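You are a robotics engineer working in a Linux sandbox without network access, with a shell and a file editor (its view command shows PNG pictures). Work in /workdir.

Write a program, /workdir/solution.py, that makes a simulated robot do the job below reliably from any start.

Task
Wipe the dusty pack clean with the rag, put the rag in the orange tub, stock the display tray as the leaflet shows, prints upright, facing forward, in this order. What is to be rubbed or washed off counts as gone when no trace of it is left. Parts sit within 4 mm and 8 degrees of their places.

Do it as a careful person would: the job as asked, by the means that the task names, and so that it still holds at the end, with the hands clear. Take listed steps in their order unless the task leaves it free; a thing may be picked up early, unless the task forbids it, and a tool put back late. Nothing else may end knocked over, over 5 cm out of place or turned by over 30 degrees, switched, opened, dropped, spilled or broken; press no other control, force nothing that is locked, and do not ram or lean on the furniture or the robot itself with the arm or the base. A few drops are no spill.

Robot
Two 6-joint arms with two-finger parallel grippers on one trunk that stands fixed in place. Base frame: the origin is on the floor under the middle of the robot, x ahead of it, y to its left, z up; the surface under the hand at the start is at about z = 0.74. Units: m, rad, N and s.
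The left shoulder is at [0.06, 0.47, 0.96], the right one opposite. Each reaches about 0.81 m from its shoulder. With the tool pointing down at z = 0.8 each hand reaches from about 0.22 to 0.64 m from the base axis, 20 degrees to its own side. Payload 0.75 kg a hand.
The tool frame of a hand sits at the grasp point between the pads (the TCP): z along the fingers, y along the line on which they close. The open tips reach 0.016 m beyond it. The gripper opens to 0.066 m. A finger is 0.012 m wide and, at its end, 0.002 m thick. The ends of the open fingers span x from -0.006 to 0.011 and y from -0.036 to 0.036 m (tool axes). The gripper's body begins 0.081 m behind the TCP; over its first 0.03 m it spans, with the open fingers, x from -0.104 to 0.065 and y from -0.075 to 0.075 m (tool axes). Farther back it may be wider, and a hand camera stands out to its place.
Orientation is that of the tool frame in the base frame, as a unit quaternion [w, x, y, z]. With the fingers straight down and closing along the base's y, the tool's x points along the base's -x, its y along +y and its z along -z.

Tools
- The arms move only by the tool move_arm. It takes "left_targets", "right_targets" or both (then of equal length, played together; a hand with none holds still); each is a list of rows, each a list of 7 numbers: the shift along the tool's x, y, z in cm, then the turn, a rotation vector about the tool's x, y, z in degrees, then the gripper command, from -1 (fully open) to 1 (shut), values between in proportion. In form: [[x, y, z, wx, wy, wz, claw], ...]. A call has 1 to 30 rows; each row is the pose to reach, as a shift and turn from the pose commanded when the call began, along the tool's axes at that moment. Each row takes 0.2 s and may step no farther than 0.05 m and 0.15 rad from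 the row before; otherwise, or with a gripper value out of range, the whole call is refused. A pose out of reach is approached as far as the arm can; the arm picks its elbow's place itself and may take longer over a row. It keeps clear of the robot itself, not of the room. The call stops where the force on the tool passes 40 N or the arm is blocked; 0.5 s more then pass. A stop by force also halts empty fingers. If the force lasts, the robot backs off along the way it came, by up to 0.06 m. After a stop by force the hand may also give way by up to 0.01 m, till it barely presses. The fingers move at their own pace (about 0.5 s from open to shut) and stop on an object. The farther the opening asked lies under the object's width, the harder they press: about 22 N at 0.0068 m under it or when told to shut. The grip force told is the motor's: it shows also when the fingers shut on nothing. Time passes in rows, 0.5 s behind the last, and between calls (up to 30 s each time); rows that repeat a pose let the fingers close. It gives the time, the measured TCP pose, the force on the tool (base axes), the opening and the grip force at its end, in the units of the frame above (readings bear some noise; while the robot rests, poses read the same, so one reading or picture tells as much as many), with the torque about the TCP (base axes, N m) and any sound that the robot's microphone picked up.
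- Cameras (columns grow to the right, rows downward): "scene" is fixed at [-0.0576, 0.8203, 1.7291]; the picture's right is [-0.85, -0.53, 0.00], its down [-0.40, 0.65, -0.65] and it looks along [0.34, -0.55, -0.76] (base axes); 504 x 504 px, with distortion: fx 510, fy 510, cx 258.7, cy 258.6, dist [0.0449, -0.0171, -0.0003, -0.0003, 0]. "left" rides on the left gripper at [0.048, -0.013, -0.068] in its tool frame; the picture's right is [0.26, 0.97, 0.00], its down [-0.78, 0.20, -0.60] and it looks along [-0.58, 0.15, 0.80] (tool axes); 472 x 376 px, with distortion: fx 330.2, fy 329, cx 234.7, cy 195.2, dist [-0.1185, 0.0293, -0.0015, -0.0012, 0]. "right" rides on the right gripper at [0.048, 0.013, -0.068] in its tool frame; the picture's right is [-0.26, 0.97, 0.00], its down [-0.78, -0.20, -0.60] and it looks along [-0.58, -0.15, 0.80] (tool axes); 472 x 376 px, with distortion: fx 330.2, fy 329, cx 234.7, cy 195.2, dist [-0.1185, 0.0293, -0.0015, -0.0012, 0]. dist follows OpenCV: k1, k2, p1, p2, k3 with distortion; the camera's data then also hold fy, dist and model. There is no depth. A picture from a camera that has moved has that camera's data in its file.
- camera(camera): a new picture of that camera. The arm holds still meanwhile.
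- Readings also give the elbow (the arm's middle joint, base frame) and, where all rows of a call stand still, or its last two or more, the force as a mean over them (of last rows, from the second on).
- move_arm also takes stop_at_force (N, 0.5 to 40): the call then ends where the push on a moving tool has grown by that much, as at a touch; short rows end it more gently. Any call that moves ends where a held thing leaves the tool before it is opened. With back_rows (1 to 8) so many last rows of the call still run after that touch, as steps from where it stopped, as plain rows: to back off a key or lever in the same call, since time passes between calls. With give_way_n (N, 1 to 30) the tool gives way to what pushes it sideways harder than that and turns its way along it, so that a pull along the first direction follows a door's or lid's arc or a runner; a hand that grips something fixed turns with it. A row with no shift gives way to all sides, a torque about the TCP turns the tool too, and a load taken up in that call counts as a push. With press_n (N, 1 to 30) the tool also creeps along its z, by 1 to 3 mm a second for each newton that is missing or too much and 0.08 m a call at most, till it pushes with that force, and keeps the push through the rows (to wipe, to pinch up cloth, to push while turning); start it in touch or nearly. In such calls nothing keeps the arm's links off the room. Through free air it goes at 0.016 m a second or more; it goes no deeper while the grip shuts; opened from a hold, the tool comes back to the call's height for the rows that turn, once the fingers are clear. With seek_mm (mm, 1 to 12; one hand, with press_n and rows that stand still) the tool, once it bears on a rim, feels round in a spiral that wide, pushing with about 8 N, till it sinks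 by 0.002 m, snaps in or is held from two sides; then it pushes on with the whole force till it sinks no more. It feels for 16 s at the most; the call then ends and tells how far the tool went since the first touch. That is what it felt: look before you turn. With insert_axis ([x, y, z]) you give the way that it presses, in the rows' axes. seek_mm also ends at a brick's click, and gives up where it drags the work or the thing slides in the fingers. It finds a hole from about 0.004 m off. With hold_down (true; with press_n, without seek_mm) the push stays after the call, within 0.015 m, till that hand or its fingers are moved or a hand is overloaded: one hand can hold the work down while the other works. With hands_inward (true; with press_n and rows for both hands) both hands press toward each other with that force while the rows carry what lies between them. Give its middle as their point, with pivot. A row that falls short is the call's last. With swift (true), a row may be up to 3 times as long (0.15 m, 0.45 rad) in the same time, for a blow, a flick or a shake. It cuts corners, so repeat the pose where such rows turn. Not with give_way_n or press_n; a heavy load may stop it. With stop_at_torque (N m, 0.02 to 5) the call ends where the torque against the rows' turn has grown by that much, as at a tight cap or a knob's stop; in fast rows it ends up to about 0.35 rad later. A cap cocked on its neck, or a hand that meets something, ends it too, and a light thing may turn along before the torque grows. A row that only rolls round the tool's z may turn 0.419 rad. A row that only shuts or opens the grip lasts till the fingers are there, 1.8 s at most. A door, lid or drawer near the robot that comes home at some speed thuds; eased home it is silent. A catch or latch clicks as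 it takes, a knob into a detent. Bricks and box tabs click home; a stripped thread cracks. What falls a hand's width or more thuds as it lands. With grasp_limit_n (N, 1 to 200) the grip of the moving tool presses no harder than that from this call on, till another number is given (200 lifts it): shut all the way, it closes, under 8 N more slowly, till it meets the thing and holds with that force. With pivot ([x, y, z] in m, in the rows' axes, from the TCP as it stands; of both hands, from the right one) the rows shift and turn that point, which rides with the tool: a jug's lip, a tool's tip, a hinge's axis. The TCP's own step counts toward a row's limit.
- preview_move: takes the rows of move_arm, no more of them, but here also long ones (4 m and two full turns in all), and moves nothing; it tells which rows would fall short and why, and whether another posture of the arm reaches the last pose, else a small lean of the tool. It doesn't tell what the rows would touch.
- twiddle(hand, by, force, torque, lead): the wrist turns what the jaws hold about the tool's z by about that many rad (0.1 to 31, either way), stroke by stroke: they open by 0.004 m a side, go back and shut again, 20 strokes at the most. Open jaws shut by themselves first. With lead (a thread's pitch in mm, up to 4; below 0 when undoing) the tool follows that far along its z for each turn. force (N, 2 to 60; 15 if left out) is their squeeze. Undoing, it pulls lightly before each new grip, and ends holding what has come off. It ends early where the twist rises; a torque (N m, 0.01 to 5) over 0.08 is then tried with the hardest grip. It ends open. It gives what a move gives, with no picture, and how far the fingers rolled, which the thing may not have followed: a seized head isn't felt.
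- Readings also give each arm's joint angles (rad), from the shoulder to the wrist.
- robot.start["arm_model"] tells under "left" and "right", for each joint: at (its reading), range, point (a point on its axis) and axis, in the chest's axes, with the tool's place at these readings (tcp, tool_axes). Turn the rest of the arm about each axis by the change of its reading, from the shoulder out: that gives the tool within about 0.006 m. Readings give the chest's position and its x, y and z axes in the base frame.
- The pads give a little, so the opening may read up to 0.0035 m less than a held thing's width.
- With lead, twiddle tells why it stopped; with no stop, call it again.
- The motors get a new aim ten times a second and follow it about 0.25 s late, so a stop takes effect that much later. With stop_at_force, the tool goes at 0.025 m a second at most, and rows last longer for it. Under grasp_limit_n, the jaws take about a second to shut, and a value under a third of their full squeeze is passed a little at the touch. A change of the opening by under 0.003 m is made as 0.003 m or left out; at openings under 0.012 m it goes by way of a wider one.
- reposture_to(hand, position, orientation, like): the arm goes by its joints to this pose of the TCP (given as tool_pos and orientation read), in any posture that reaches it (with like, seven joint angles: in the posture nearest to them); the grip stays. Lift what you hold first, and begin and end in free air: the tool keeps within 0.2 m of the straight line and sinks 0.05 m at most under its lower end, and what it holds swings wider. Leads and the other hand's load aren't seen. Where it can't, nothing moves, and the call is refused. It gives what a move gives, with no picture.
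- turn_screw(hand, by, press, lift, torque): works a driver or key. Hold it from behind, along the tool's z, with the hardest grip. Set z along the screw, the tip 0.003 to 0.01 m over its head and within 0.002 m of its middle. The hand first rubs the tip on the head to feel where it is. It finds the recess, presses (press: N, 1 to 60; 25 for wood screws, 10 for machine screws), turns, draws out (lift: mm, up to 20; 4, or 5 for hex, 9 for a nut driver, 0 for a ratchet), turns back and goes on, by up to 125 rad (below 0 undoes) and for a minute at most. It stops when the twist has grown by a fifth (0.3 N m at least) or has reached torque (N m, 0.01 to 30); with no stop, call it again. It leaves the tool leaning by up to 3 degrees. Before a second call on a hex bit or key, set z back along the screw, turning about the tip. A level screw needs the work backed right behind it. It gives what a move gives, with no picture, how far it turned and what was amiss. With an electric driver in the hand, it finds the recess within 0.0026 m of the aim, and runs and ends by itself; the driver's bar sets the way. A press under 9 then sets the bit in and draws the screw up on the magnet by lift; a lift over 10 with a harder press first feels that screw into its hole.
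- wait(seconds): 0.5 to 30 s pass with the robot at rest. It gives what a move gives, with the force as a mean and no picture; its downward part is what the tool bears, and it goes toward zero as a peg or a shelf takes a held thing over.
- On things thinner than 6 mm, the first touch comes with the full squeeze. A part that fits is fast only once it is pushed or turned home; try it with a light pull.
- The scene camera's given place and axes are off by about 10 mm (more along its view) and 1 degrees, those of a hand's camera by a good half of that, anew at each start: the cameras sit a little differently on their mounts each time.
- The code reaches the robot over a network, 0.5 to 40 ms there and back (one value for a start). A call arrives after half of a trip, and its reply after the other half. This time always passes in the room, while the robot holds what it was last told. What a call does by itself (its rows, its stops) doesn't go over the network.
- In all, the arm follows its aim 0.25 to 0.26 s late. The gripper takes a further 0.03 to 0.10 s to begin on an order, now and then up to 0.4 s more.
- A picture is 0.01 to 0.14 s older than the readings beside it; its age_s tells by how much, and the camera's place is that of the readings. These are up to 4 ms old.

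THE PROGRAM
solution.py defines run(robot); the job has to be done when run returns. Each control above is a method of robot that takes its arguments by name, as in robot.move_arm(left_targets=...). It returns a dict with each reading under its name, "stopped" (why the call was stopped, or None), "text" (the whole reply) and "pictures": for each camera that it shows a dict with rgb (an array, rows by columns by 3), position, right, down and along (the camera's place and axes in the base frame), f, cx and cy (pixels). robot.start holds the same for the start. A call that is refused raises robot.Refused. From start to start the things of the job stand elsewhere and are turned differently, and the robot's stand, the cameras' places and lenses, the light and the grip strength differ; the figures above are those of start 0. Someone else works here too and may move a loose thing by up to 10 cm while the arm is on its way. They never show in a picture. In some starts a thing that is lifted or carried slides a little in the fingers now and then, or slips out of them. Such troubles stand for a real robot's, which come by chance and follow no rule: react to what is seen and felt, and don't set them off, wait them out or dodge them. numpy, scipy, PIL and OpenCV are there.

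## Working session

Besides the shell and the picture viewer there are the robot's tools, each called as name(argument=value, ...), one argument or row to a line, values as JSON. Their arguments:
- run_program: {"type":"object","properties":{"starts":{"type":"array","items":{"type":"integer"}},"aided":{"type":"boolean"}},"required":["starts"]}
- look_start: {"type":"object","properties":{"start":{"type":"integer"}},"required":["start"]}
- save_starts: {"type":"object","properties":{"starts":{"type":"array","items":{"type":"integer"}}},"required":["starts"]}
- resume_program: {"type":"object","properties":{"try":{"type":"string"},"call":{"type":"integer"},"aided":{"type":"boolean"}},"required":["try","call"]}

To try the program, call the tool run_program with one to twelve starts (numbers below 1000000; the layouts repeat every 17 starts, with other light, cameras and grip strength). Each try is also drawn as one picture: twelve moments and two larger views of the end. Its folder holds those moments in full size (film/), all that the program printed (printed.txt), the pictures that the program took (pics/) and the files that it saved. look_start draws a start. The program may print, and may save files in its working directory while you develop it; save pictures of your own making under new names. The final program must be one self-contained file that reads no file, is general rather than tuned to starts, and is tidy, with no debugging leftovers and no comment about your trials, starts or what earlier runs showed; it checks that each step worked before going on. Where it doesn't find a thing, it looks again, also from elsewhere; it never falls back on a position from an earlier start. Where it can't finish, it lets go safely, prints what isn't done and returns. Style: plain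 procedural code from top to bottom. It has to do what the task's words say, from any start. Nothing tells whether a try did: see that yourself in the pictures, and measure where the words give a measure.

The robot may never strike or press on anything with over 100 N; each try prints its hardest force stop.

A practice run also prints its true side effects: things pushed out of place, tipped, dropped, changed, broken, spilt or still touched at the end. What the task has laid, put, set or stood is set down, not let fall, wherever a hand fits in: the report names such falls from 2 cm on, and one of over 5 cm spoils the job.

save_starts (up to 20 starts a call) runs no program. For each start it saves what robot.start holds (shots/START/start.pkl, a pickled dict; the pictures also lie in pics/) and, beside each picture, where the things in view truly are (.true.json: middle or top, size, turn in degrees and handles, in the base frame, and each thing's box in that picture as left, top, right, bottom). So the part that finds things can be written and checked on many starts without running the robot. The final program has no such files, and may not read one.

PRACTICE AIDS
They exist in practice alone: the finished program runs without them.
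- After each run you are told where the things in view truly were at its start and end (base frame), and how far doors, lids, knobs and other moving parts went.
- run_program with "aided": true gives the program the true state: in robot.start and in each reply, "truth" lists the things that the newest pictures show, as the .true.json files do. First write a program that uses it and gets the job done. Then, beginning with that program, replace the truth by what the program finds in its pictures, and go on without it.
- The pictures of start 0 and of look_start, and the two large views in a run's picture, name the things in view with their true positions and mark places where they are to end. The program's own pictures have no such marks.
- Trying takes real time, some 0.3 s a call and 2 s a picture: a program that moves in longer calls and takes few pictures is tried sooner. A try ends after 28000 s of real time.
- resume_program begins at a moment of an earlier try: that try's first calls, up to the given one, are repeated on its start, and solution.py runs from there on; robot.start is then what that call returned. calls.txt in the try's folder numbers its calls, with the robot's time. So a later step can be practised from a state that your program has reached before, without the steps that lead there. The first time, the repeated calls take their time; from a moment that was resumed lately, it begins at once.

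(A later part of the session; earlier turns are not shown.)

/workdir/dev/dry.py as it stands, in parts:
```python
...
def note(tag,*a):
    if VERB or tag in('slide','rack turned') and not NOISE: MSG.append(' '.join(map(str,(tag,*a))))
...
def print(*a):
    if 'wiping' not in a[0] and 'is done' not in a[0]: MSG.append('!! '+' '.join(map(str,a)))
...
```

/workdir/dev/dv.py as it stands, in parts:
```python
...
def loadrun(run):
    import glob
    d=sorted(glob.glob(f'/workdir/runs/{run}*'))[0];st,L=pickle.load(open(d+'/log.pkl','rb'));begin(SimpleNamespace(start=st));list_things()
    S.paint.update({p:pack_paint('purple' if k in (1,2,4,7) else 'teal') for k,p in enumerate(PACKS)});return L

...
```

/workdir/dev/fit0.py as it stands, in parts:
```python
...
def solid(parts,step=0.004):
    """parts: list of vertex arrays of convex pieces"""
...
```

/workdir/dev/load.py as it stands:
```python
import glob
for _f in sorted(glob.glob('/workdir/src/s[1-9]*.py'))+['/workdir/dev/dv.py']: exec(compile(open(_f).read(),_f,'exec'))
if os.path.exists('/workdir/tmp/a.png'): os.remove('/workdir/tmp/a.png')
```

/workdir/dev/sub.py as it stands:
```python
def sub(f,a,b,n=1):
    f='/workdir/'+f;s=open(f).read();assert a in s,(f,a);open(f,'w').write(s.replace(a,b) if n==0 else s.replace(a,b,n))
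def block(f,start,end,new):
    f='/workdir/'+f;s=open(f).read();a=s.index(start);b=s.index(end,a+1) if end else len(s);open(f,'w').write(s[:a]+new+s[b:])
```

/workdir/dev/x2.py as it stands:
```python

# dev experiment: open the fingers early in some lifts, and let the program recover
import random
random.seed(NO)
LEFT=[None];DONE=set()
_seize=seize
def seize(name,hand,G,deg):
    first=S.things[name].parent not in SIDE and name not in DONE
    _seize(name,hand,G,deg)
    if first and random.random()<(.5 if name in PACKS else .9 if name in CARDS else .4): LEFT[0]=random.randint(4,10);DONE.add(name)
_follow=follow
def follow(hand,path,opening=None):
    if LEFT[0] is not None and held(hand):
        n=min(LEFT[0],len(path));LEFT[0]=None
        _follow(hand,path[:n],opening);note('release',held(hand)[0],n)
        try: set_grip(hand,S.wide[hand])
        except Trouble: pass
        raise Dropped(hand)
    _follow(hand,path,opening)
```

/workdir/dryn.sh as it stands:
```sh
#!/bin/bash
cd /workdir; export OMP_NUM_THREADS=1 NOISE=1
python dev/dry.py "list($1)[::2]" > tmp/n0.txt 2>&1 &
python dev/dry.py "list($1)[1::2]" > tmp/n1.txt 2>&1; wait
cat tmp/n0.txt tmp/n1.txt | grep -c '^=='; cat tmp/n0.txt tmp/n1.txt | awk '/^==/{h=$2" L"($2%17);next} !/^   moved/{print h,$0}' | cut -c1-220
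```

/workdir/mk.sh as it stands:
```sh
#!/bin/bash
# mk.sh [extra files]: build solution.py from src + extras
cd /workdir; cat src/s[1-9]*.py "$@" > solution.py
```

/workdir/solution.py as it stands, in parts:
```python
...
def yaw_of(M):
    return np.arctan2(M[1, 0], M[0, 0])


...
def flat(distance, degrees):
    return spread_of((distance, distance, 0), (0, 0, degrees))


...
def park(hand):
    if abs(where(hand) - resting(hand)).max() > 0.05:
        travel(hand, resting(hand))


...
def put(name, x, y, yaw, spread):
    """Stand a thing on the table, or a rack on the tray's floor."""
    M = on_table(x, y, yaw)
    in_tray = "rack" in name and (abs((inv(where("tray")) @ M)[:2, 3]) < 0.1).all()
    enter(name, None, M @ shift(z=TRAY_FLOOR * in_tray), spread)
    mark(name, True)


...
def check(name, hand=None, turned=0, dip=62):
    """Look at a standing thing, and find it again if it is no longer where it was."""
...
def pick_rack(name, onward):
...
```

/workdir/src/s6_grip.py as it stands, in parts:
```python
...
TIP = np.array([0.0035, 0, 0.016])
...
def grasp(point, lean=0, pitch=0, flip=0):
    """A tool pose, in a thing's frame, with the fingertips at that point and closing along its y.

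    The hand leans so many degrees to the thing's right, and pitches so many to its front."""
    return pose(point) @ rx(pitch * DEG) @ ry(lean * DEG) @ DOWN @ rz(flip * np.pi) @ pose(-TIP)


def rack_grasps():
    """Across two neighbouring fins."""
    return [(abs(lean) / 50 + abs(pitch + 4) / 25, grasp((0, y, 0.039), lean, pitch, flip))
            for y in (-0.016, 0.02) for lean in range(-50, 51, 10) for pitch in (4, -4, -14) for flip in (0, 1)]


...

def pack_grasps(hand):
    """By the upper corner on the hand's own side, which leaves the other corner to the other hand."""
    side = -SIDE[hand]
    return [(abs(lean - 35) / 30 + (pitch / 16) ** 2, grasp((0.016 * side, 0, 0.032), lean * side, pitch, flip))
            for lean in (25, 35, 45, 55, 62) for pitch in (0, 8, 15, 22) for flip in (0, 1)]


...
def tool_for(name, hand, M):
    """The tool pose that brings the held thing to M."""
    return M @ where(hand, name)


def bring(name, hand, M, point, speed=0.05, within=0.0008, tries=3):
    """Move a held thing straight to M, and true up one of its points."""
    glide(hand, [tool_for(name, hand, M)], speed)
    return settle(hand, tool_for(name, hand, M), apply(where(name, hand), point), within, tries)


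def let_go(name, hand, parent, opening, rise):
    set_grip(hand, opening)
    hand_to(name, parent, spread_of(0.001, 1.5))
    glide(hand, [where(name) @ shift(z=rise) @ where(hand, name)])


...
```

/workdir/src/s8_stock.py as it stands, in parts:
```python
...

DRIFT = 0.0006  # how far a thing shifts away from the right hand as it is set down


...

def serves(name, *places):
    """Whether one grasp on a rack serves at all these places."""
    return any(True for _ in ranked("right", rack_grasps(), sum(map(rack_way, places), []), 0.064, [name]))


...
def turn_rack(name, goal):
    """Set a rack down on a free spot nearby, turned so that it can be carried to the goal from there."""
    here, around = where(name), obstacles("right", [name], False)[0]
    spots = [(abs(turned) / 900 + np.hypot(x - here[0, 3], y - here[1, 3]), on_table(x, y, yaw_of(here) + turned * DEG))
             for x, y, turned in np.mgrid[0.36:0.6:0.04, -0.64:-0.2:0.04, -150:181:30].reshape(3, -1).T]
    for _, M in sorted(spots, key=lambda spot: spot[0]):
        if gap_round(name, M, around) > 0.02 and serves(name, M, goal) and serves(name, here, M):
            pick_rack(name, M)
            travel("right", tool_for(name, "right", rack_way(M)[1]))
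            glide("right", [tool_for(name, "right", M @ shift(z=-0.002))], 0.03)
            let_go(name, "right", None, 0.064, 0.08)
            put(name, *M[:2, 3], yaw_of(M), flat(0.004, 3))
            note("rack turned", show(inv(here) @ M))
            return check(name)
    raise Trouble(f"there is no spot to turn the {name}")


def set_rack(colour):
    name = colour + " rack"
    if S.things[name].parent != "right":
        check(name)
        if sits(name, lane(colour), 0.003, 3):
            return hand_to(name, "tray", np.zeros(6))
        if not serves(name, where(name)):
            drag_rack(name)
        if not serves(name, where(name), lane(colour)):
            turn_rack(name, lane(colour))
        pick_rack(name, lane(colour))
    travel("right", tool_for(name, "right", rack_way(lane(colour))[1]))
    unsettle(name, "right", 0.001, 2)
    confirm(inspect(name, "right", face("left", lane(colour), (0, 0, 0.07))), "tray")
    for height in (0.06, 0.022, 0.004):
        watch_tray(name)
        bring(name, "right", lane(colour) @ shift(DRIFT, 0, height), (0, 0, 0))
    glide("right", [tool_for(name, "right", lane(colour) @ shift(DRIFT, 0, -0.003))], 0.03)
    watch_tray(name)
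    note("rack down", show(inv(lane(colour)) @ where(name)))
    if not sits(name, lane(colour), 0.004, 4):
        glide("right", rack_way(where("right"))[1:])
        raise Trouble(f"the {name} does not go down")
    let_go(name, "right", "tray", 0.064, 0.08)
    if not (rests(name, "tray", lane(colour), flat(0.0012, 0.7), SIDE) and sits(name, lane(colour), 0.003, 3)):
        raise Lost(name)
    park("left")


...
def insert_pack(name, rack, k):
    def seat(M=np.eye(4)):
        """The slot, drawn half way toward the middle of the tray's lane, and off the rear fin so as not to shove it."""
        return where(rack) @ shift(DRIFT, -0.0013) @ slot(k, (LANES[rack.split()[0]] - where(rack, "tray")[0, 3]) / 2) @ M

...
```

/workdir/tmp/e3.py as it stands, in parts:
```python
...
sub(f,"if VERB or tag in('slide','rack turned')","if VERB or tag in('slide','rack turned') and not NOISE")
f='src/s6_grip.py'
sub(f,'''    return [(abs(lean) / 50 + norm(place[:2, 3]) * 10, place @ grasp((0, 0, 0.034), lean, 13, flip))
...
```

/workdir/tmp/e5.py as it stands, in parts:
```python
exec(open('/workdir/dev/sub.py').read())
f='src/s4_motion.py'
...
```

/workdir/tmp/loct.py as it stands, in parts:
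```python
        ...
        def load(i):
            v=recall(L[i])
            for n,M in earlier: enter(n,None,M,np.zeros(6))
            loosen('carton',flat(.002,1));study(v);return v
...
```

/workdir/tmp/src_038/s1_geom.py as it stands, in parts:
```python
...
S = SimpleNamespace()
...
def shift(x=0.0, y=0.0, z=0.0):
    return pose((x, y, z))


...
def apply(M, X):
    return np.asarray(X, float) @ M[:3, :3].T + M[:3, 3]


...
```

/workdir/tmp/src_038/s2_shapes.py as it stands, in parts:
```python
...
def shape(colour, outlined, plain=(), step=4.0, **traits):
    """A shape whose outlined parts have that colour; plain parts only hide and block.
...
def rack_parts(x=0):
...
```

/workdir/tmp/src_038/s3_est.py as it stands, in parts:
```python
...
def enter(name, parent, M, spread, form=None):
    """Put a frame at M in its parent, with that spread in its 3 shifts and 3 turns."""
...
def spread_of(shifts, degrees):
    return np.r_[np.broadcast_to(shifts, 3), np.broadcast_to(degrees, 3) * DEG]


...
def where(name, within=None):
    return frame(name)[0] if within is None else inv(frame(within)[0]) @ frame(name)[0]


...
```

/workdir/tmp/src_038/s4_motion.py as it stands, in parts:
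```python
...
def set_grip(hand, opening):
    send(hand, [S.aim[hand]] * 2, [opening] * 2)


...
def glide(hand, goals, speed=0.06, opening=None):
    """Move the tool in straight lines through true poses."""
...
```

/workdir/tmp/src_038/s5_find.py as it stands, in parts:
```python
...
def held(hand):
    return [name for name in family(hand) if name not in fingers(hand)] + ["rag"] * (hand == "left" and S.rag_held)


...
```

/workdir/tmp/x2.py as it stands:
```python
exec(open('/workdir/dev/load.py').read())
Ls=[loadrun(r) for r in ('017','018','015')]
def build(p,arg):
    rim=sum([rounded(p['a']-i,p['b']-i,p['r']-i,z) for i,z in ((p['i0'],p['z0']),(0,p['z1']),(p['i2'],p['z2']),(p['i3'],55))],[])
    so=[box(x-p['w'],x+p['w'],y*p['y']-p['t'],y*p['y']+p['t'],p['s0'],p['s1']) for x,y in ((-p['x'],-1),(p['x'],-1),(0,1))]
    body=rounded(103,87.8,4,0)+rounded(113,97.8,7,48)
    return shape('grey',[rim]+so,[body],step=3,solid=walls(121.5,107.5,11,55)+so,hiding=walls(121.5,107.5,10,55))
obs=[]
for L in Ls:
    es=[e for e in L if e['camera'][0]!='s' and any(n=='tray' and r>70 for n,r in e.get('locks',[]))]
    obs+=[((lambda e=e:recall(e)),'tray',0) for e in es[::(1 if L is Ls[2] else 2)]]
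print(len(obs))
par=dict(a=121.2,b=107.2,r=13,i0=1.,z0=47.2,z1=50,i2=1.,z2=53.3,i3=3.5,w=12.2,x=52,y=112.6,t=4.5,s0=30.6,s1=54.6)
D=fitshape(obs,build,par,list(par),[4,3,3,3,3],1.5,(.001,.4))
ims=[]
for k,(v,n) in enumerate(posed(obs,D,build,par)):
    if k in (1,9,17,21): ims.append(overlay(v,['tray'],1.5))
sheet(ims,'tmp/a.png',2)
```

View /workdir/tmp/a.png

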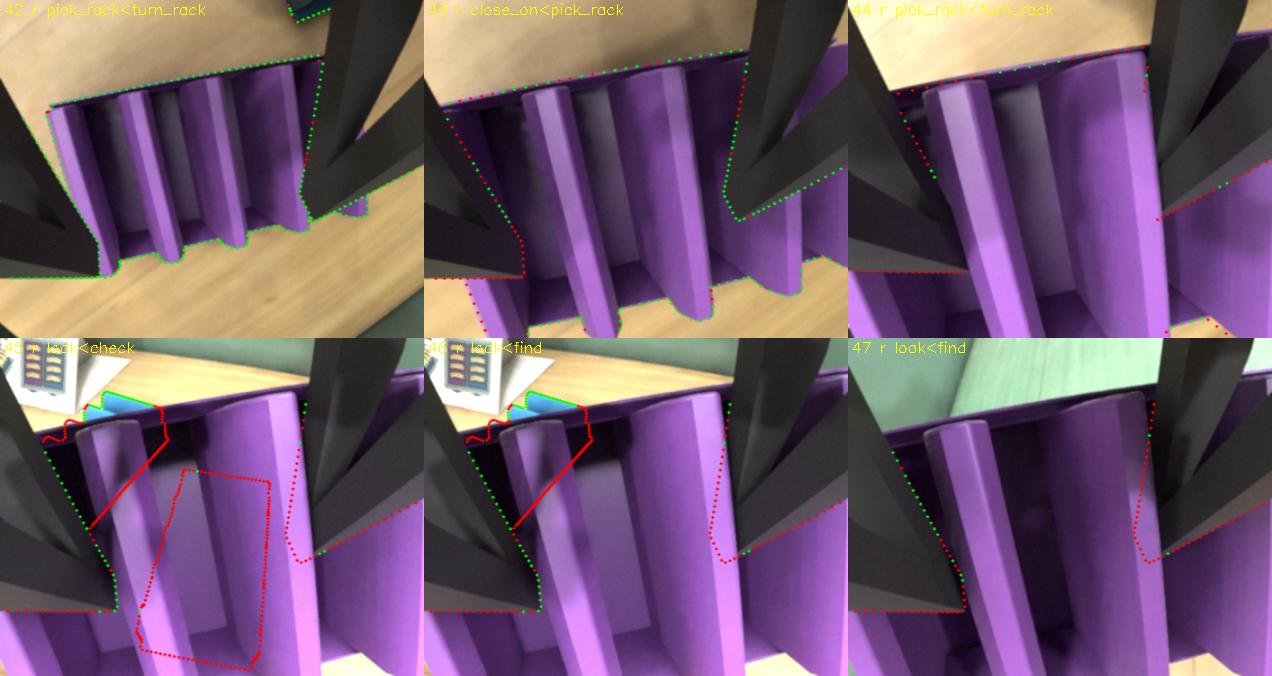

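```bash
cd /workdir && cat > tmp/q.py <<'E'
exec(open('/workdir/dev/load.py').read())
form=shape('x',rack_parts())
def fpts(op):
    P=[]
    for z in np.arange(16,-60,-2.):
        t=(16-z)/46
        for x in np.linspace(-1.5-16*t,8.6+9.3*t,7): P.append((x,op/2+1.6+20*t,z))
    P=np.array(P)/1000;return np.vstack([P,P*(1,-1,1)])
def gap(G,op):
    X=apply(G,fpts(op));return (form.solid[...,:3]@X.T+form.solid[...,3:]).max(1).min()*1000
def margin(lean,pitch,flip,op,y=-.016):
    for dz in np.arange(-12,25,.5):
        if min(max(gap(grasp((0,y+dy,.039-dz/1000),lean,pitch,flip),op) for dy in np.arange(-6,7,1)/1000),9)<0: return dz
    return 25
for op in (64,58):
  for pitch in (4,-4,-14):
    for flip in(0,1): print(op,pitch,flip,[margin(l,pitch,flip,op) for l in range(-60,61,10)])
E
python tmp/q.py; cat > tmp/q2.py <<'E'
exec(open('/workdir/dev/load.py').read())
for pre in ('038','039'):
  for d in sorted(glob.glob('/workdir/runs/'+pre+'*')):
    L=loadrun(d.split('/')[-1]);out=[]
    for i,e in enumerate(L):
        if e['tag'].startswith('rests<set_ra') and not L[i-1]['tag'].startswith('rests'):
            p=L[i-1];S.x,S.P=p['mem'][0],p['mem'][1]
            for k,f in p['mem'][2].items(): vars(S.things[k]).update({**f,'form':S.things[k].form})
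            n=held('right')[0];G=where('right',n);z=G[:3,2]
            out.append(f"lean {np.degrees(np.arctan2(-z[0],-z[2])):.0f} pitch {np.degrees(np.arcsin(z[1])):.0f} flip {int(G[1,1]<0)} tip {(apply(G,TIP)*1000).round(1)} op {p['reply']['right_opening']*1000:.1f}>{e['reply']['right_opening']*1000:.1f}")
    print(d[-4:],' | '.join(out))
E
python tmp/q2.py
```

```text
64 4 0 [np.float64(-5.5), np.float64(-1.0), np.float64(4.0), np.float64(8.0), np.float64(12.0), np.float64(13.5), np.float64(15.5), np.float64(13.0), np.float64(11.0), np.float64(6.5), np.float64(2.0), np.float64(-2.5), np.float64(-9.5)]
64 4 1 [np.float64(-9.5), np.float64(-2.5), np.float64(2.0), np.float64(6.5), np.float64(11.0), np.float64(13.0), np.float64(15.5), np.float64(13.5), np.float64(12.0), np.float64(8.0), np.float64(4.0), np.float64(-1.0), np.float64(-5.5)]
64 -4 0 [np.float64(-6.0), np.float64(0.0), np.float64(6.5), np.float64(11.5), np.float64(16.5), np.float64(19.5), np.float64(22.0), np.float64(19.0), np.float64(15.0), np.float64(9.5), np.float64(3.0), np.float64(-3.5), np.float64(-9.5)]
64 -4 1 [np.float64(-9.5), np.float64(-3.5), np.float64(3.0), np.float64(9.5), np.float64(15.0), np.float64(19.0), np.float64(22.0), np.float64(19.5), np.float64(16.5), np.float64(11.5), np.float64(6.5), np.float64(0.0), np.float64(-6.0)]
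64 -14 0 [np.float64(-8.5), np.float64(-5.5), np.float64(-2.0), np.float64(2.5), np.float64(6.5), np.float64(9.0), np.float64(11.0), np.float64(8.5), np.float64(5.0), np.float64(0.5), np.float64(-4.0), np.float64(-6.0), np.float64(-7.5)]
64 -14 1 [np.float64(-7.5), np.float64(-6.0), np.float64(-4.0), np.float64(0.5), np.float64(5.0), np.float64(8.5), np.float64(11.0), np.float64(9.0), np.float64(6.5), np.float64(2.5), np.float64(-2.0), np.float64(-5.5), np.float64(-8.5)]
58 4 0 [np.float64(-3.0), np.float64(-1.0), np.float64(4.5), np.float64(8.0), np.float64(12.5), np.float64(13.5), np.float64(15.5), np.float64(13.5), np.float64(11.0), np.float64(6.5), np.float64(2.0), np.float64(-1.5), np.float64(-5.0)]
58 4 1 [np.float64(-5.0), np.float64(-1.5), np.float64(2.0), np.float64(6.5), np.float64(11.0), np.float64(13.5), np.float64(15.5), np.float64(13.5), np.float64(12.5), np.float64(8.0), np.float64(4.5), np.float64(-1.0), np.float64(-3.0)]
58 -4 0 [np.float64(-2.5), np.float64(4.0), np.float64(10.5), np.float64(17.0), np.float64(21.5), 25, 25, 25, np.float64(20.0), np.float64(14.0), np.float64(7.0), np.float64(1.0), np.float64(-7.5)]
58 -4 1 [np.float64(-7.5), np.float64(1.0), np.float64(7.0), np.float64(14.0), np.float64(20.0), 25, 25, 25, np.float64(21.5), np.float64(17.0), np.float64(10.5), np.float64(4.0), np.float64(-2.5)]
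58 -14 0 [np.float64(-1.0), np.float64(-0.5), np.float64(1.5), np.float64(6.5), np.float64(10.5), np.float64(13.5), np.float64(15.5), np.float64(13.0), np.float64(9.0), np.float64(4.5), np.float64(2.0), np.float64(0.0), np.float64(-2.5)]
58 -14 1 [np.float64(-2.5), np.float64(0.0), np.float64(2.0), np.float64(4.5), np.float64(9.0), np.float64(13.0), np.float64(15.5), np.float64(13.5), np.float64(10.5), np.float64(6.5), np.float64(1.5), np.float64(-0.5), np.float64(-1.0)]
7015 lean 40 pitch 2 flip 1 tip [  0.2 -16.1  37.6] op 53.8>63.8 | lean 29 pitch 2 flip 1 tip [ -1.7 -16.5  40.7] op 52.9>63.8
7022 lean -2 pitch -5 flip 0 tip [  0.3 -15.6  37.9] op 50.4>64.4 | lean -0 pitch -6 flip 0 tip [ -0.8 -16.3  37.4] op 50.4>64.4
7023 lean 20 pitch -4 flip 1 tip [  1.  -16.2  39.3] op 50.4>64.5 | lean -1 pitch -5 flip 1 tip [  1.1 -15.9  39.1] op 50.1>64.2
7026 lean 29 pitch 3 flip 1 tip [ -0.1 -17.1  40.3] op 52.6>63.8 | lean 20 pitch -5 flip 1 tip [ -0.1 -17.3  38.9] op 50.3>64.3
7027 lean 19 pitch -5 flip 0 tip [  0.7 -17.4  38.6] op 50.4>64.4 | lean -1 pitch -5 flip 0 tip [  1.  -16.2  38.9] op 50.4>64.4
7028 lean -1 pitch -0 flip 0 tip [ -0.5 -16.7  37.3] op 51.8>64.0 | lean -0 pitch -5 flip 0 tip [  0.4 -15.7  38.7] op 50.2>64.3
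7031 lean -0 pitch -5 flip 1 tip [  0.7 -16.1  39. ] op 50.2>64.3 | lean -0 pitch -8 flip 0 tip [  1.2 -16.6  36.9] op 49.5>63.5
7032 lean 21 pitch -1 flip 1 tip [ -2.3 -16.4  38.8] op 51.4>63.6 | lean 29 pitch -1 flip 0 tip [ -1.2 -16.8  37.6] op 52.2>64.0
7033 lean 9 pitch -4 flip 0 tip [  0.9 -16.1  37.7] op 50.5>64.5 | lean 0 pitch -4 flip 0 tip [  1.7 -15.9  38.1] op 50.5>64.5
7035 lean 10 pitch 1 flip 1 tip [  0.2 -16.8  39.9] op 51.8>63.8 | lean -0 pitch -5 flip 0 tip [  0.3 -16.5  38.3] op 50.3>64.3
7036 lean 20 pitch -4 flip 0 tip [-0.4 19.2 36.3] op 50.5>64.4 | lean -1 pitch -5 flip 1 tip [  1.4 -15.9  39.7] op 50.3>64.2
7037 lean 40 pitch -4 flip 1 tip [ -0.7 -16.8  39.2] op 50.6>63.7 | lean 11 pitch -0 flip 1 tip [ -1.  -16.6  39.4] op 52.0>63.9
rt73 lean 40 pitch 3 flip 1 tip [ -0.  -17.3  39.5] op 53.2>64.2 | lean 32 pitch 2 flip 0 tip [ -1.1 -17.6  38.6] op 53.2>64.2
rt75 lean 9 pitch 1 flip 0 tip [ -0.5 -16.8  37.6] op 52.4>64.3 | lean -0 pitch -5 flip 0 tip [  0.  -16.6  38.2] op 50.3>64.3
rt76 lean 20 pitch -7 flip 1 tip [ -0.3 -16.6  38.2] op 49.5>64.5 | lean -0 pitch -5 flip 0 tip [  0.8 -16.4  38.7] op 50.4>64.5
rt78 lean 41 pitch -11 flip 1 tip [ 1.2 18.7 39.8] op 48.7>63.8 | lean 1 pitch -8 flip 0 tip [ -1.  -16.7  39.9] op 49.3>64.4
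rt79 
rt81 lean 41 pitch -11 flip 1 tip [ 1.7 18.7 39.1] op 48.7>63.8 | lean -0 pitch -5 flip 0 tip [  0.7 -16.7  39.7] op 50.2>64.4
rt83 lean 31 pitch -12 flip 1 tip [ 0.6 19.4 37.4] op 48.8>63.8 | lean -0 pitch -5 flip 1 tip [  0.7 -15.7  38. ] op 50.2>64.2
rt84 lean 40 pitch -4 flip 1 tip [ -0.7 -16.9  39.2] op 50.6>63.5 | lean 10 pitch 2 flip 1 tip [ -0.4 -16.8  38.2] op 52.6>63.5
```

```bash
cd /workdir && python - <<'E'
exec(open('dev/sub.py').read())
block('src/s6_grip.py','def rack_grasps():','def pack_grasps(hand):','''def across_fins(x, y, lean, pitch, flip):
    """Across two neighbouring fins; a leaning hand stays higher, or its fingers would wedge in the slots."""
    return grasp((x, y, 0.039 + 0.0045 * (lean / 50) ** 2), lean, pitch, flip)


def rack_grasps():
    return [(abs(lean) / 50 + abs(pitch + 4) / 25, across_fins(0, y, lean, pitch, flip))
            for y in (-0.016, 0.02) for lean in range(-45, 46, 9) for pitch in (4, -4, -14) for flip in (0, 1)]


def dragging_grasps():
    """At either end of a rack that is too far off to be carried."""
    return [(abs(lean) / 100 + ((pitch + 6) / 15) ** 2, across_fins(lean / 3000, y, lean, pitch, flip))
            for y in (-0.052, 0.056) for lean in range(-60, 61, 10) for pitch in (20, 12, 4, -4, -14, -24) for flip in (0, 1)]


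''')
sub('src/s8_stock.py','''DRIFT = 0.0006  # how far a thing shifts away from the right hand as it is set down
''','''DRIFT = 0.0005  # how far a rack shifts away from the right hand as it is set down
''')
sub('src/s8_stock.py','shift(DRIFT, -0.0013)','shift(y=-0.0008)')
sub('src/s8_stock.py','''def serves(name, *places):''','''def release_rack(name, parent):
    """Let a rack go; fingers that wedge in its slots as they open are first drawn up a little, slack."""
    width = S.opening["right"]
    set_grip("right", 0.064)
    if S.opening["right"] < 0.062:
        note("wedged", width)
        set_grip("right", (width + S.opening["right"]) / 2)
        standing = where(name)
        glide("right", [shift(z=0.012) @ where("right")], 0.02)
        enter(name, "right", inv(where("right")) @ standing, spread_of(0.001, 1))
    let_go(name, "right", parent, 0.064, 0.08)


def serves(name, *places):''')
sub('src/s8_stock.py','''            glide("right", [tool_for(name, "right", M @ shift(z=-0.002))], 0.03)
            let_go(name, "right", None, 0.064, 0.08)
''','''            bring(name, "right", M @ shift(z=0.005), (0, 0, 0), 0.03, 0.0015)
            glide("right", [tool_for(name, "right", M @ shift(z=-0.002))], 0.03)
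            release_rack(name, None)
''')
sub('src/s8_stock.py','''    let_go(name, "right", "tray", 0.064, 0.08)
''','''    release_rack(name, "tray")
''')
E
time ./dryn.sh "range(100,134)"
```

```text
34
real	7m24.722s
user	14m38.839s
sys	0m0.298s
```

```bash
cd /workdir && cat > dev/x4.py <<'E'

# dev experiment: grip racks too deep at a steep lean, set down, release
def draw_tray_near():
    global rack_grasps
    park('left')
    for name in ('purple rack','blue rack'):
        for z in (.037,.034):
            rack_grasps=lambda:[(0,grasp((0,-.016,z),lean,-4,flip)) for lean in(-50,50) for flip in(0,1)]
            check(name);M=where(name)
            if not serves(name,M): print('skip',name);break
            pick_rack(name,M)
            bring(name,"right",M@shift(z=.005),(0,0,0),.03,.0015)
            glide("right",[tool_for(name,"right",M@shift(z=-.002))],.03)
            release_rack(name,None)
            T=[t for t in S.robot.camera(camera='right').get('truth',[]) if t['name']==name]
            print(name,z,'op',S.opening['right'],[(t['centre'],t['tilt'] if 'tilt' in t else 0) for t in T],M[:2,3].round(3))
            if T and T[0]['centre'][2]>.78: raise Done
            put(name,*M[:2,3],yaw_of(M),flat(.004,3))
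    raise Done
def sort_packs(): pass
def final_truth(): pass
E
./mk.sh dev/dv.py dev/hook.py dev/full.py dev/x4.py && python -m py_compile solution.py
```

```text
(no output)
```

run_program(
  starts=[79,73,76],
  aided=true,
)

```text
start 79: the program ran to its end; ended at 234 s after 149 calls; force stops 0; side effects: none; picture: runs/040_start79/film.png
truly, at the start (base frame, m): rag middle [0.382, 0.212, 0.752], its own corners [[0.468, 0.266, 0.747], [0.409, 0.209, 0.743], [0.325, 0.122, 0.743], [0.338, 0.269, 0.743]], 50% lying open; dusty pack middle [0.565, 0.222, 0.804], turned -85.0 degrees; tub top [0.414, 0.431, 0.744], turned -93.0 degrees; display tray middle [0.56, -0.012, 0.767], turned -90.0 degrees; purple rack middle [0.637, -0.413, 0.767], turned -27.0 degrees; new sweet cracker pack middle [0.593, 0.325, 0.804], turned -85.0 degrees; new sweet cracker pack middle [0.629, 0.327, 0.804], turned -85.0 degrees; new sweet cracker pack middle [0.673, 0.231, 0.804], turned -85.0 degrees; purple price ticket middle [0.38, -0.226, 0.785], turned -80.0 degrees; blue rack middle [0.659, -0.233, 0.767], turned -102.0 degrees; new salted cracker pack middle [0.557, 0.322, 0.804], turned -85.0 degrees; new salted cracker pack middle [0.601, 0.225, 0.804], turned -85.0 degrees; new salted cracker pack middle [0.637, 0.228, 0.804], turned -85.0 degrees; new salted cracker pack middle [0.665, 0.33, 0.804], turned -85.0 degrees; blue price ticket middle [0.394, -0.304, 0.785], turned -80.0 degrees; red sign middle [0.415, -0.412, 0.83], turned -80.0 degrees
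truly, at the end (base frame, m): rag middle [0.382, 0.212, 0.752], its own corners [[0.468, 0.266, 0.747], [0.409, 0.209, 0.743], [0.325, 0.122, 0.743], [0.338, 0.269, 0.743]], 50% lying open; dusty pack middle [0.565, 0.222, 0.804], turned -85.0 degrees; tub top [0.414, 0.431, 0.744], turned -93.0 degrees; display tray middle [0.56, -0.012, 0.767], turned -90.0 degrees; purple rack middle [0.645, -0.408, 0.767], turned -29.0 degrees; new sweet cracker pack middle [0.593, 0.325, 0.804], turned -85.0 degrees; new sweet cracker pack middle [0.629, 0.327, 0.804], turned -85.0 degrees; new sweet cracker pack middle [0.673, 0.231, 0.804], turned -85.0 degrees; purple price ticket middle [0.38, -0.226, 0.785], turned -80.0 degrees; blue rack middle [0.663, -0.232, 0.767], turned -102.0 degrees; new salted cracker pack middle [0.557, 0.322, 0.804], turned -85.0 degrees; new salted cracker pack middle [0.601, 0.225, 0.804], turned -85.0 degrees; new salted cracker pack middle [0.637, 0.228, 0.804], turned -85.0 degrees; new salted cracker pack middle [0.665, 0.33, 0.804], turned -85.0 degrees; blue price ticket middle [0.394, -0.304, 0.785], turned -80.0 degrees; red sign middle [0.415, -0.412, 0.83], turned -80.0 degrees
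n31 purple rack 0.037 op 0.0645 [([0.64, -0.41, 0.767], 0)] [ 0.64 -0.41]
n35 purple rack 0.034 op 0.0645 [([0.645, -0.408, 0.767], 0)] [ 0.64 -0.41]
n39 blue rack 0.037 op 0.0638 [([0.66, -0.232, 0.767], 0)] [ 0.66 -0.23]
n46 blue rack 0.034 op 0.064 [([0.663, -0.232, 0.767], 0)] [ 0.66 -0.23]

start 73: the program ran to its end; ended at 91 s after 57 calls; force stops 0; side effects: none; picture: runs/040_start73/film.png
truly, at the start (base frame, m): rag middle [0.382, 0.212, 0.752], its own corners [[0.468, 0.266, 0.747], [0.409, 0.209, 0.743], [0.325, 0.122, 0.743], [0.338, 0.269, 0.743]], 50% lying open; dusty pack middle [0.551, 0.223, 0.804], turned -90.0 degrees; tub top [0.402, 0.399, 0.744], turned -99.0 degrees; display tray middle [0.517, 0.011, 0.767], turned -82.0 degrees; purple rack middle [0.593, -0.416, 0.767], turned 168.0 degrees; new sweet cracker pack middle [0.588, 0.322, 0.804], turned -90.0 degrees; new sweet cracker pack middle [0.624, 0.322, 0.804], turned -90.0 degrees; new sweet cracker pack middle [0.659, 0.222, 0.804], turned -90.0 degrees; purple price ticket middle [0.354, -0.227, 0.785], turned -78.0 degrees; blue rack middle [0.604, -0.222, 0.767], turned -98.0 degrees; new salted cracker pack middle [0.552, 0.323, 0.804], turned -90.0 degrees; new salted cracker pack middle [0.587, 0.222, 0.804], turned -90.0 degrees; new salted cracker pack middle [0.623, 0.222, 0.804], turned -90.0 degrees; new salted cracker pack middle [0.66, 0.322, 0.804], turned -90.0 degrees; blue price ticket middle [0.371, -0.305, 0.785], turned -78.0 degrees; red sign middle [0.397, -0.412, 0.83], turned -78.0 degrees
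truly, at the end (base frame, m): rag middle [0.382, 0.212, 0.752], its own corners [[0.468, 0.266, 0.747], [0.409, 0.209, 0.743], [0.325, 0.122, 0.743], [0.338, 0.269, 0.743]], 50% lying open; dusty pack middle [0.551, 0.223, 0.804], turned -90.0 degrees; display tray middle [0.517, 0.011, 0.767], turned -82.0 degrees; purple rack middle [0.593, -0.416, 0.767], turned 168.0 degrees; new sweet cracker pack middle [0.588, 0.322, 0.804], turned -90.0 degrees; new sweet cracker pack middle [0.624, 0.322, 0.804], turned -90.0 degrees; new sweet cracker pack middle [0.659, 0.222, 0.804], turned -90.0 degrees; purple price ticket middle [0.354, -0.227, 0.785], turned -78.0 degrees; blue rack middle [0.604, -0.222, 0.767], turned -98.0 degrees; new salted cracker pack middle [0.552, 0.323, 0.804], turned -90.0 degrees; new salted cracker pack middle [0.587, 0.222, 0.804], turned -90.0 degrees; new salted cracker pack middle [0.623, 0.222, 0.804], turned -90.0 degrees; new salted cracker pack middle [0.66, 0.322, 0.804], turned -90.0 degrees; blue price ticket middle [0.371, -0.305, 0.785], turned -78.0 degrees; red sign middle [0.397, -0.412, 0.83], turned -78.0 degrees; ticket block middle [0.375, -0.325, 0.757], turned -78.0 degrees
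n27 skip purple rack
n28 skip blue rack

start 76: the program ran to its end; ended at 290 s after 187 calls; force stops 0; side effects: none; picture: runs/040_start76/film.png
truly, at the start (base frame, m): rag middle [0.332, 0.112, 0.752], its own corners [[0.418, 0.166, 0.747], [0.359, 0.109, 0.743], [0.275, 0.022, 0.743], [0.288, 0.169, 0.743]], 50% lying open; dusty pack middle [0.52, 0.106, 0.804], turned -86.0 degrees; tub top [0.354, 0.311, 0.744], turned -100.0 degrees; display tray middle [0.504, -0.098, 0.767], turned -98.0 degrees; purple rack middle [0.566, -0.537, 0.767], turned -49.0 degrees; new sweet cracker pack middle [0.549, 0.208, 0.804], turned -86.0 degrees; new sweet cracker pack middle [0.585, 0.21, 0.804], turned -86.0 degrees; new sweet cracker pack middle [0.628, 0.113, 0.804], turned -86.0 degrees; purple price ticket middle [0.348, -0.325, 0.785], turned -103.0 degrees; blue rack middle [0.555, -0.351, 0.767], turned -87.0 degrees; new salted cracker pack middle [0.513, 0.205, 0.804], turned -86.0 degrees; new salted cracker pack middle [0.556, 0.108, 0.804], turned -86.0 degrees; new salted cracker pack middle [0.592, 0.111, 0.804], turned -86.0 degrees; new salted cracker pack middle [0.621, 0.213, 0.804], turned -86.0 degrees; blue price ticket middle [0.329, -0.403, 0.785], turned -103.0 degrees; red sign middle [0.306, -0.511, 0.83], turned -103.0 degrees
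truly, at the end (base frame, m): rag middle [0.332, 0.112, 0.752], its own corners [[0.418, 0.166, 0.747], [0.359, 0.109, 0.743], [0.275, 0.022, 0.743], [0.288, 0.169, 0.743]], 50% lying open; dusty pack middle [0.52, 0.106, 0.804], turned -86.0 degrees; display tray middle [0.504, -0.098, 0.767], turned -98.0 degrees; purple rack middle [0.584, -0.544, 0.767], turned -58.0 degrees; new sweet cracker pack middle [0.549, 0.208, 0.804], turned -86.0 degrees; new sweet cracker pack middle [0.585, 0.21, 0.804], turned -86.0 degrees; new sweet cracker pack middle [0.628, 0.113, 0.804], turned -86.0 degrees; purple price ticket middle [0.348, -0.325, 0.785], turned -103.0 degrees; blue rack middle [0.557, -0.352, 0.767], turned -88.0 degrees; new salted cracker pack middle [0.513, 0.205, 0.804], turned -86.0 degrees; new salted cracker pack middle [0.556, 0.108, 0.804], turned -86.0 degrees; new salted cracker pack middle [0.592, 0.111, 0.804], turned -86.0 degrees; new salted cracker pack middle [0.621, 0.213, 0.804], turned -86.0 degrees; blue price ticket middle [0.329, -0.403, 0.785], turned -103.0 degrees; red sign middle [0.306, -0.511, 0.83], turned -103.0 degrees; ticket block middle [0.325, -0.423, 0.757], turned -103.0 degrees
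n31 purple rack 0.037 op 0.0642 [([0.57, -0.54, 0.767], 0)] [ 0.56 -0.54]
n34 draw_tray_near: Dropped: right
n40 purple rack 0.037 op 0.0642 [([0.58, -0.541, 0.767], 0)] [ 0.57 -0.54]
n44 purple rack 0.034 op 0.0645 [([0.584, -0.544, 0.767], 0)] [ 0.58 -0.55]
n48 blue rack 0.037 op 0.0639 [([0.557, -0.352, 0.767], 0)] [ 0.55 -0.35]
n52 blue rack 0.034 op 0.0639 [([0.557, -0.352, 0.767], 0)] [ 0.55 -0.35]
```

```bash
cd /workdir && grep -h -E "wedged|!!" runs/040*/notes.txt | cut -c1-160
```

```text
[88s r80 n27 c55] !! skip purple rack | op 66.0 66.0
[91s r82 n28 c57] !! skip blue rack | op 66.0 66.0
[115s r103 n31 c72] wedged 50.7 | op 66.0 60.3
[121s r108 n31 c77] !! purple rack 0.037 op 0.0642 [([0.57, -0.54, 0.767], 0)] [ 0.56 -0.54] | op 66.0 64.2
[145s r126 n34 c90] !! draw_tray_near: Dropped: right | op 66.0 16.8
[182s r152 n40 c113] wedged 50.7 | op 66.0 60.3
[188s r156 n40 c118] !! purple rack 0.037 op 0.0642 [([0.58, -0.541, 0.767], 0)] [ 0.57 -0.54] | op 66.0 64.2
[219s r178 n44 c137] wedged 50.7 | op 66.0 61.5
[224s r182 n44 c142] !! purple rack 0.034 op 0.0645 [([0.584, -0.544, 0.767], 0)] [ 0.58 -0.55] | op 66.0 64.5
[253s r203 n48 c160] wedged 50.7 | op 66.0 60.9
[259s r207 n48 c165] !! blue rack 0.037 op 0.0639 [([0.557, -0.352, 0.767], 0)] [ 0.55 -0.35] | op 66.0 63.9
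[284s r226 n52 c182] wedged 50.7 | op 66.0 60.6
[290s r230 n52 c187] !! blue rack 0.034 op 0.0639 [([0.557, -0.352, 0.767], 0)] [ 0.55 -0.35] | op 66.0 63.9
[117s r103 n31 c71] wedged 50.6 | op 66.0 61.6
[123s r107 n31 c76] !! purple rack 0.037 op 0.0645 [([0.64, -0.41, 0.767], 0)] [ 0.64 -0.41] | op 66.0 64.5
[157s r132 n35 c95] wedged 50.8 | op 66.0 59.4
[163s r135 n35 c100] !! purple rack 0.034 op 0.0645 [([0.645, -0.408, 0.767], 0)] [ 0.64 -0.41] | op 66.0 64.5
[194s r159 n39 c123] !! blue rack 0.037 op 0.0638 [([0.66, -0.232, 0.767], 0)] [ 0.66 -0.23] | op 66.0 63.8
[229s r185 n46 c144] wedged 50.6 | op 66.0 60.1
[234s r189 n46 c149] !! blue rack 0.034 op 0.064 [([0.663, -0.232, 0.767], 0)] [ 0.66 -0.23] | op 66.0 64.0
```

```bash
cd /workdir; ./mk.sh dev/dv.py dev/hook.py dev/full.py dev/x2.py && python -m py_compile solution.py
```

```text
(no output)
```

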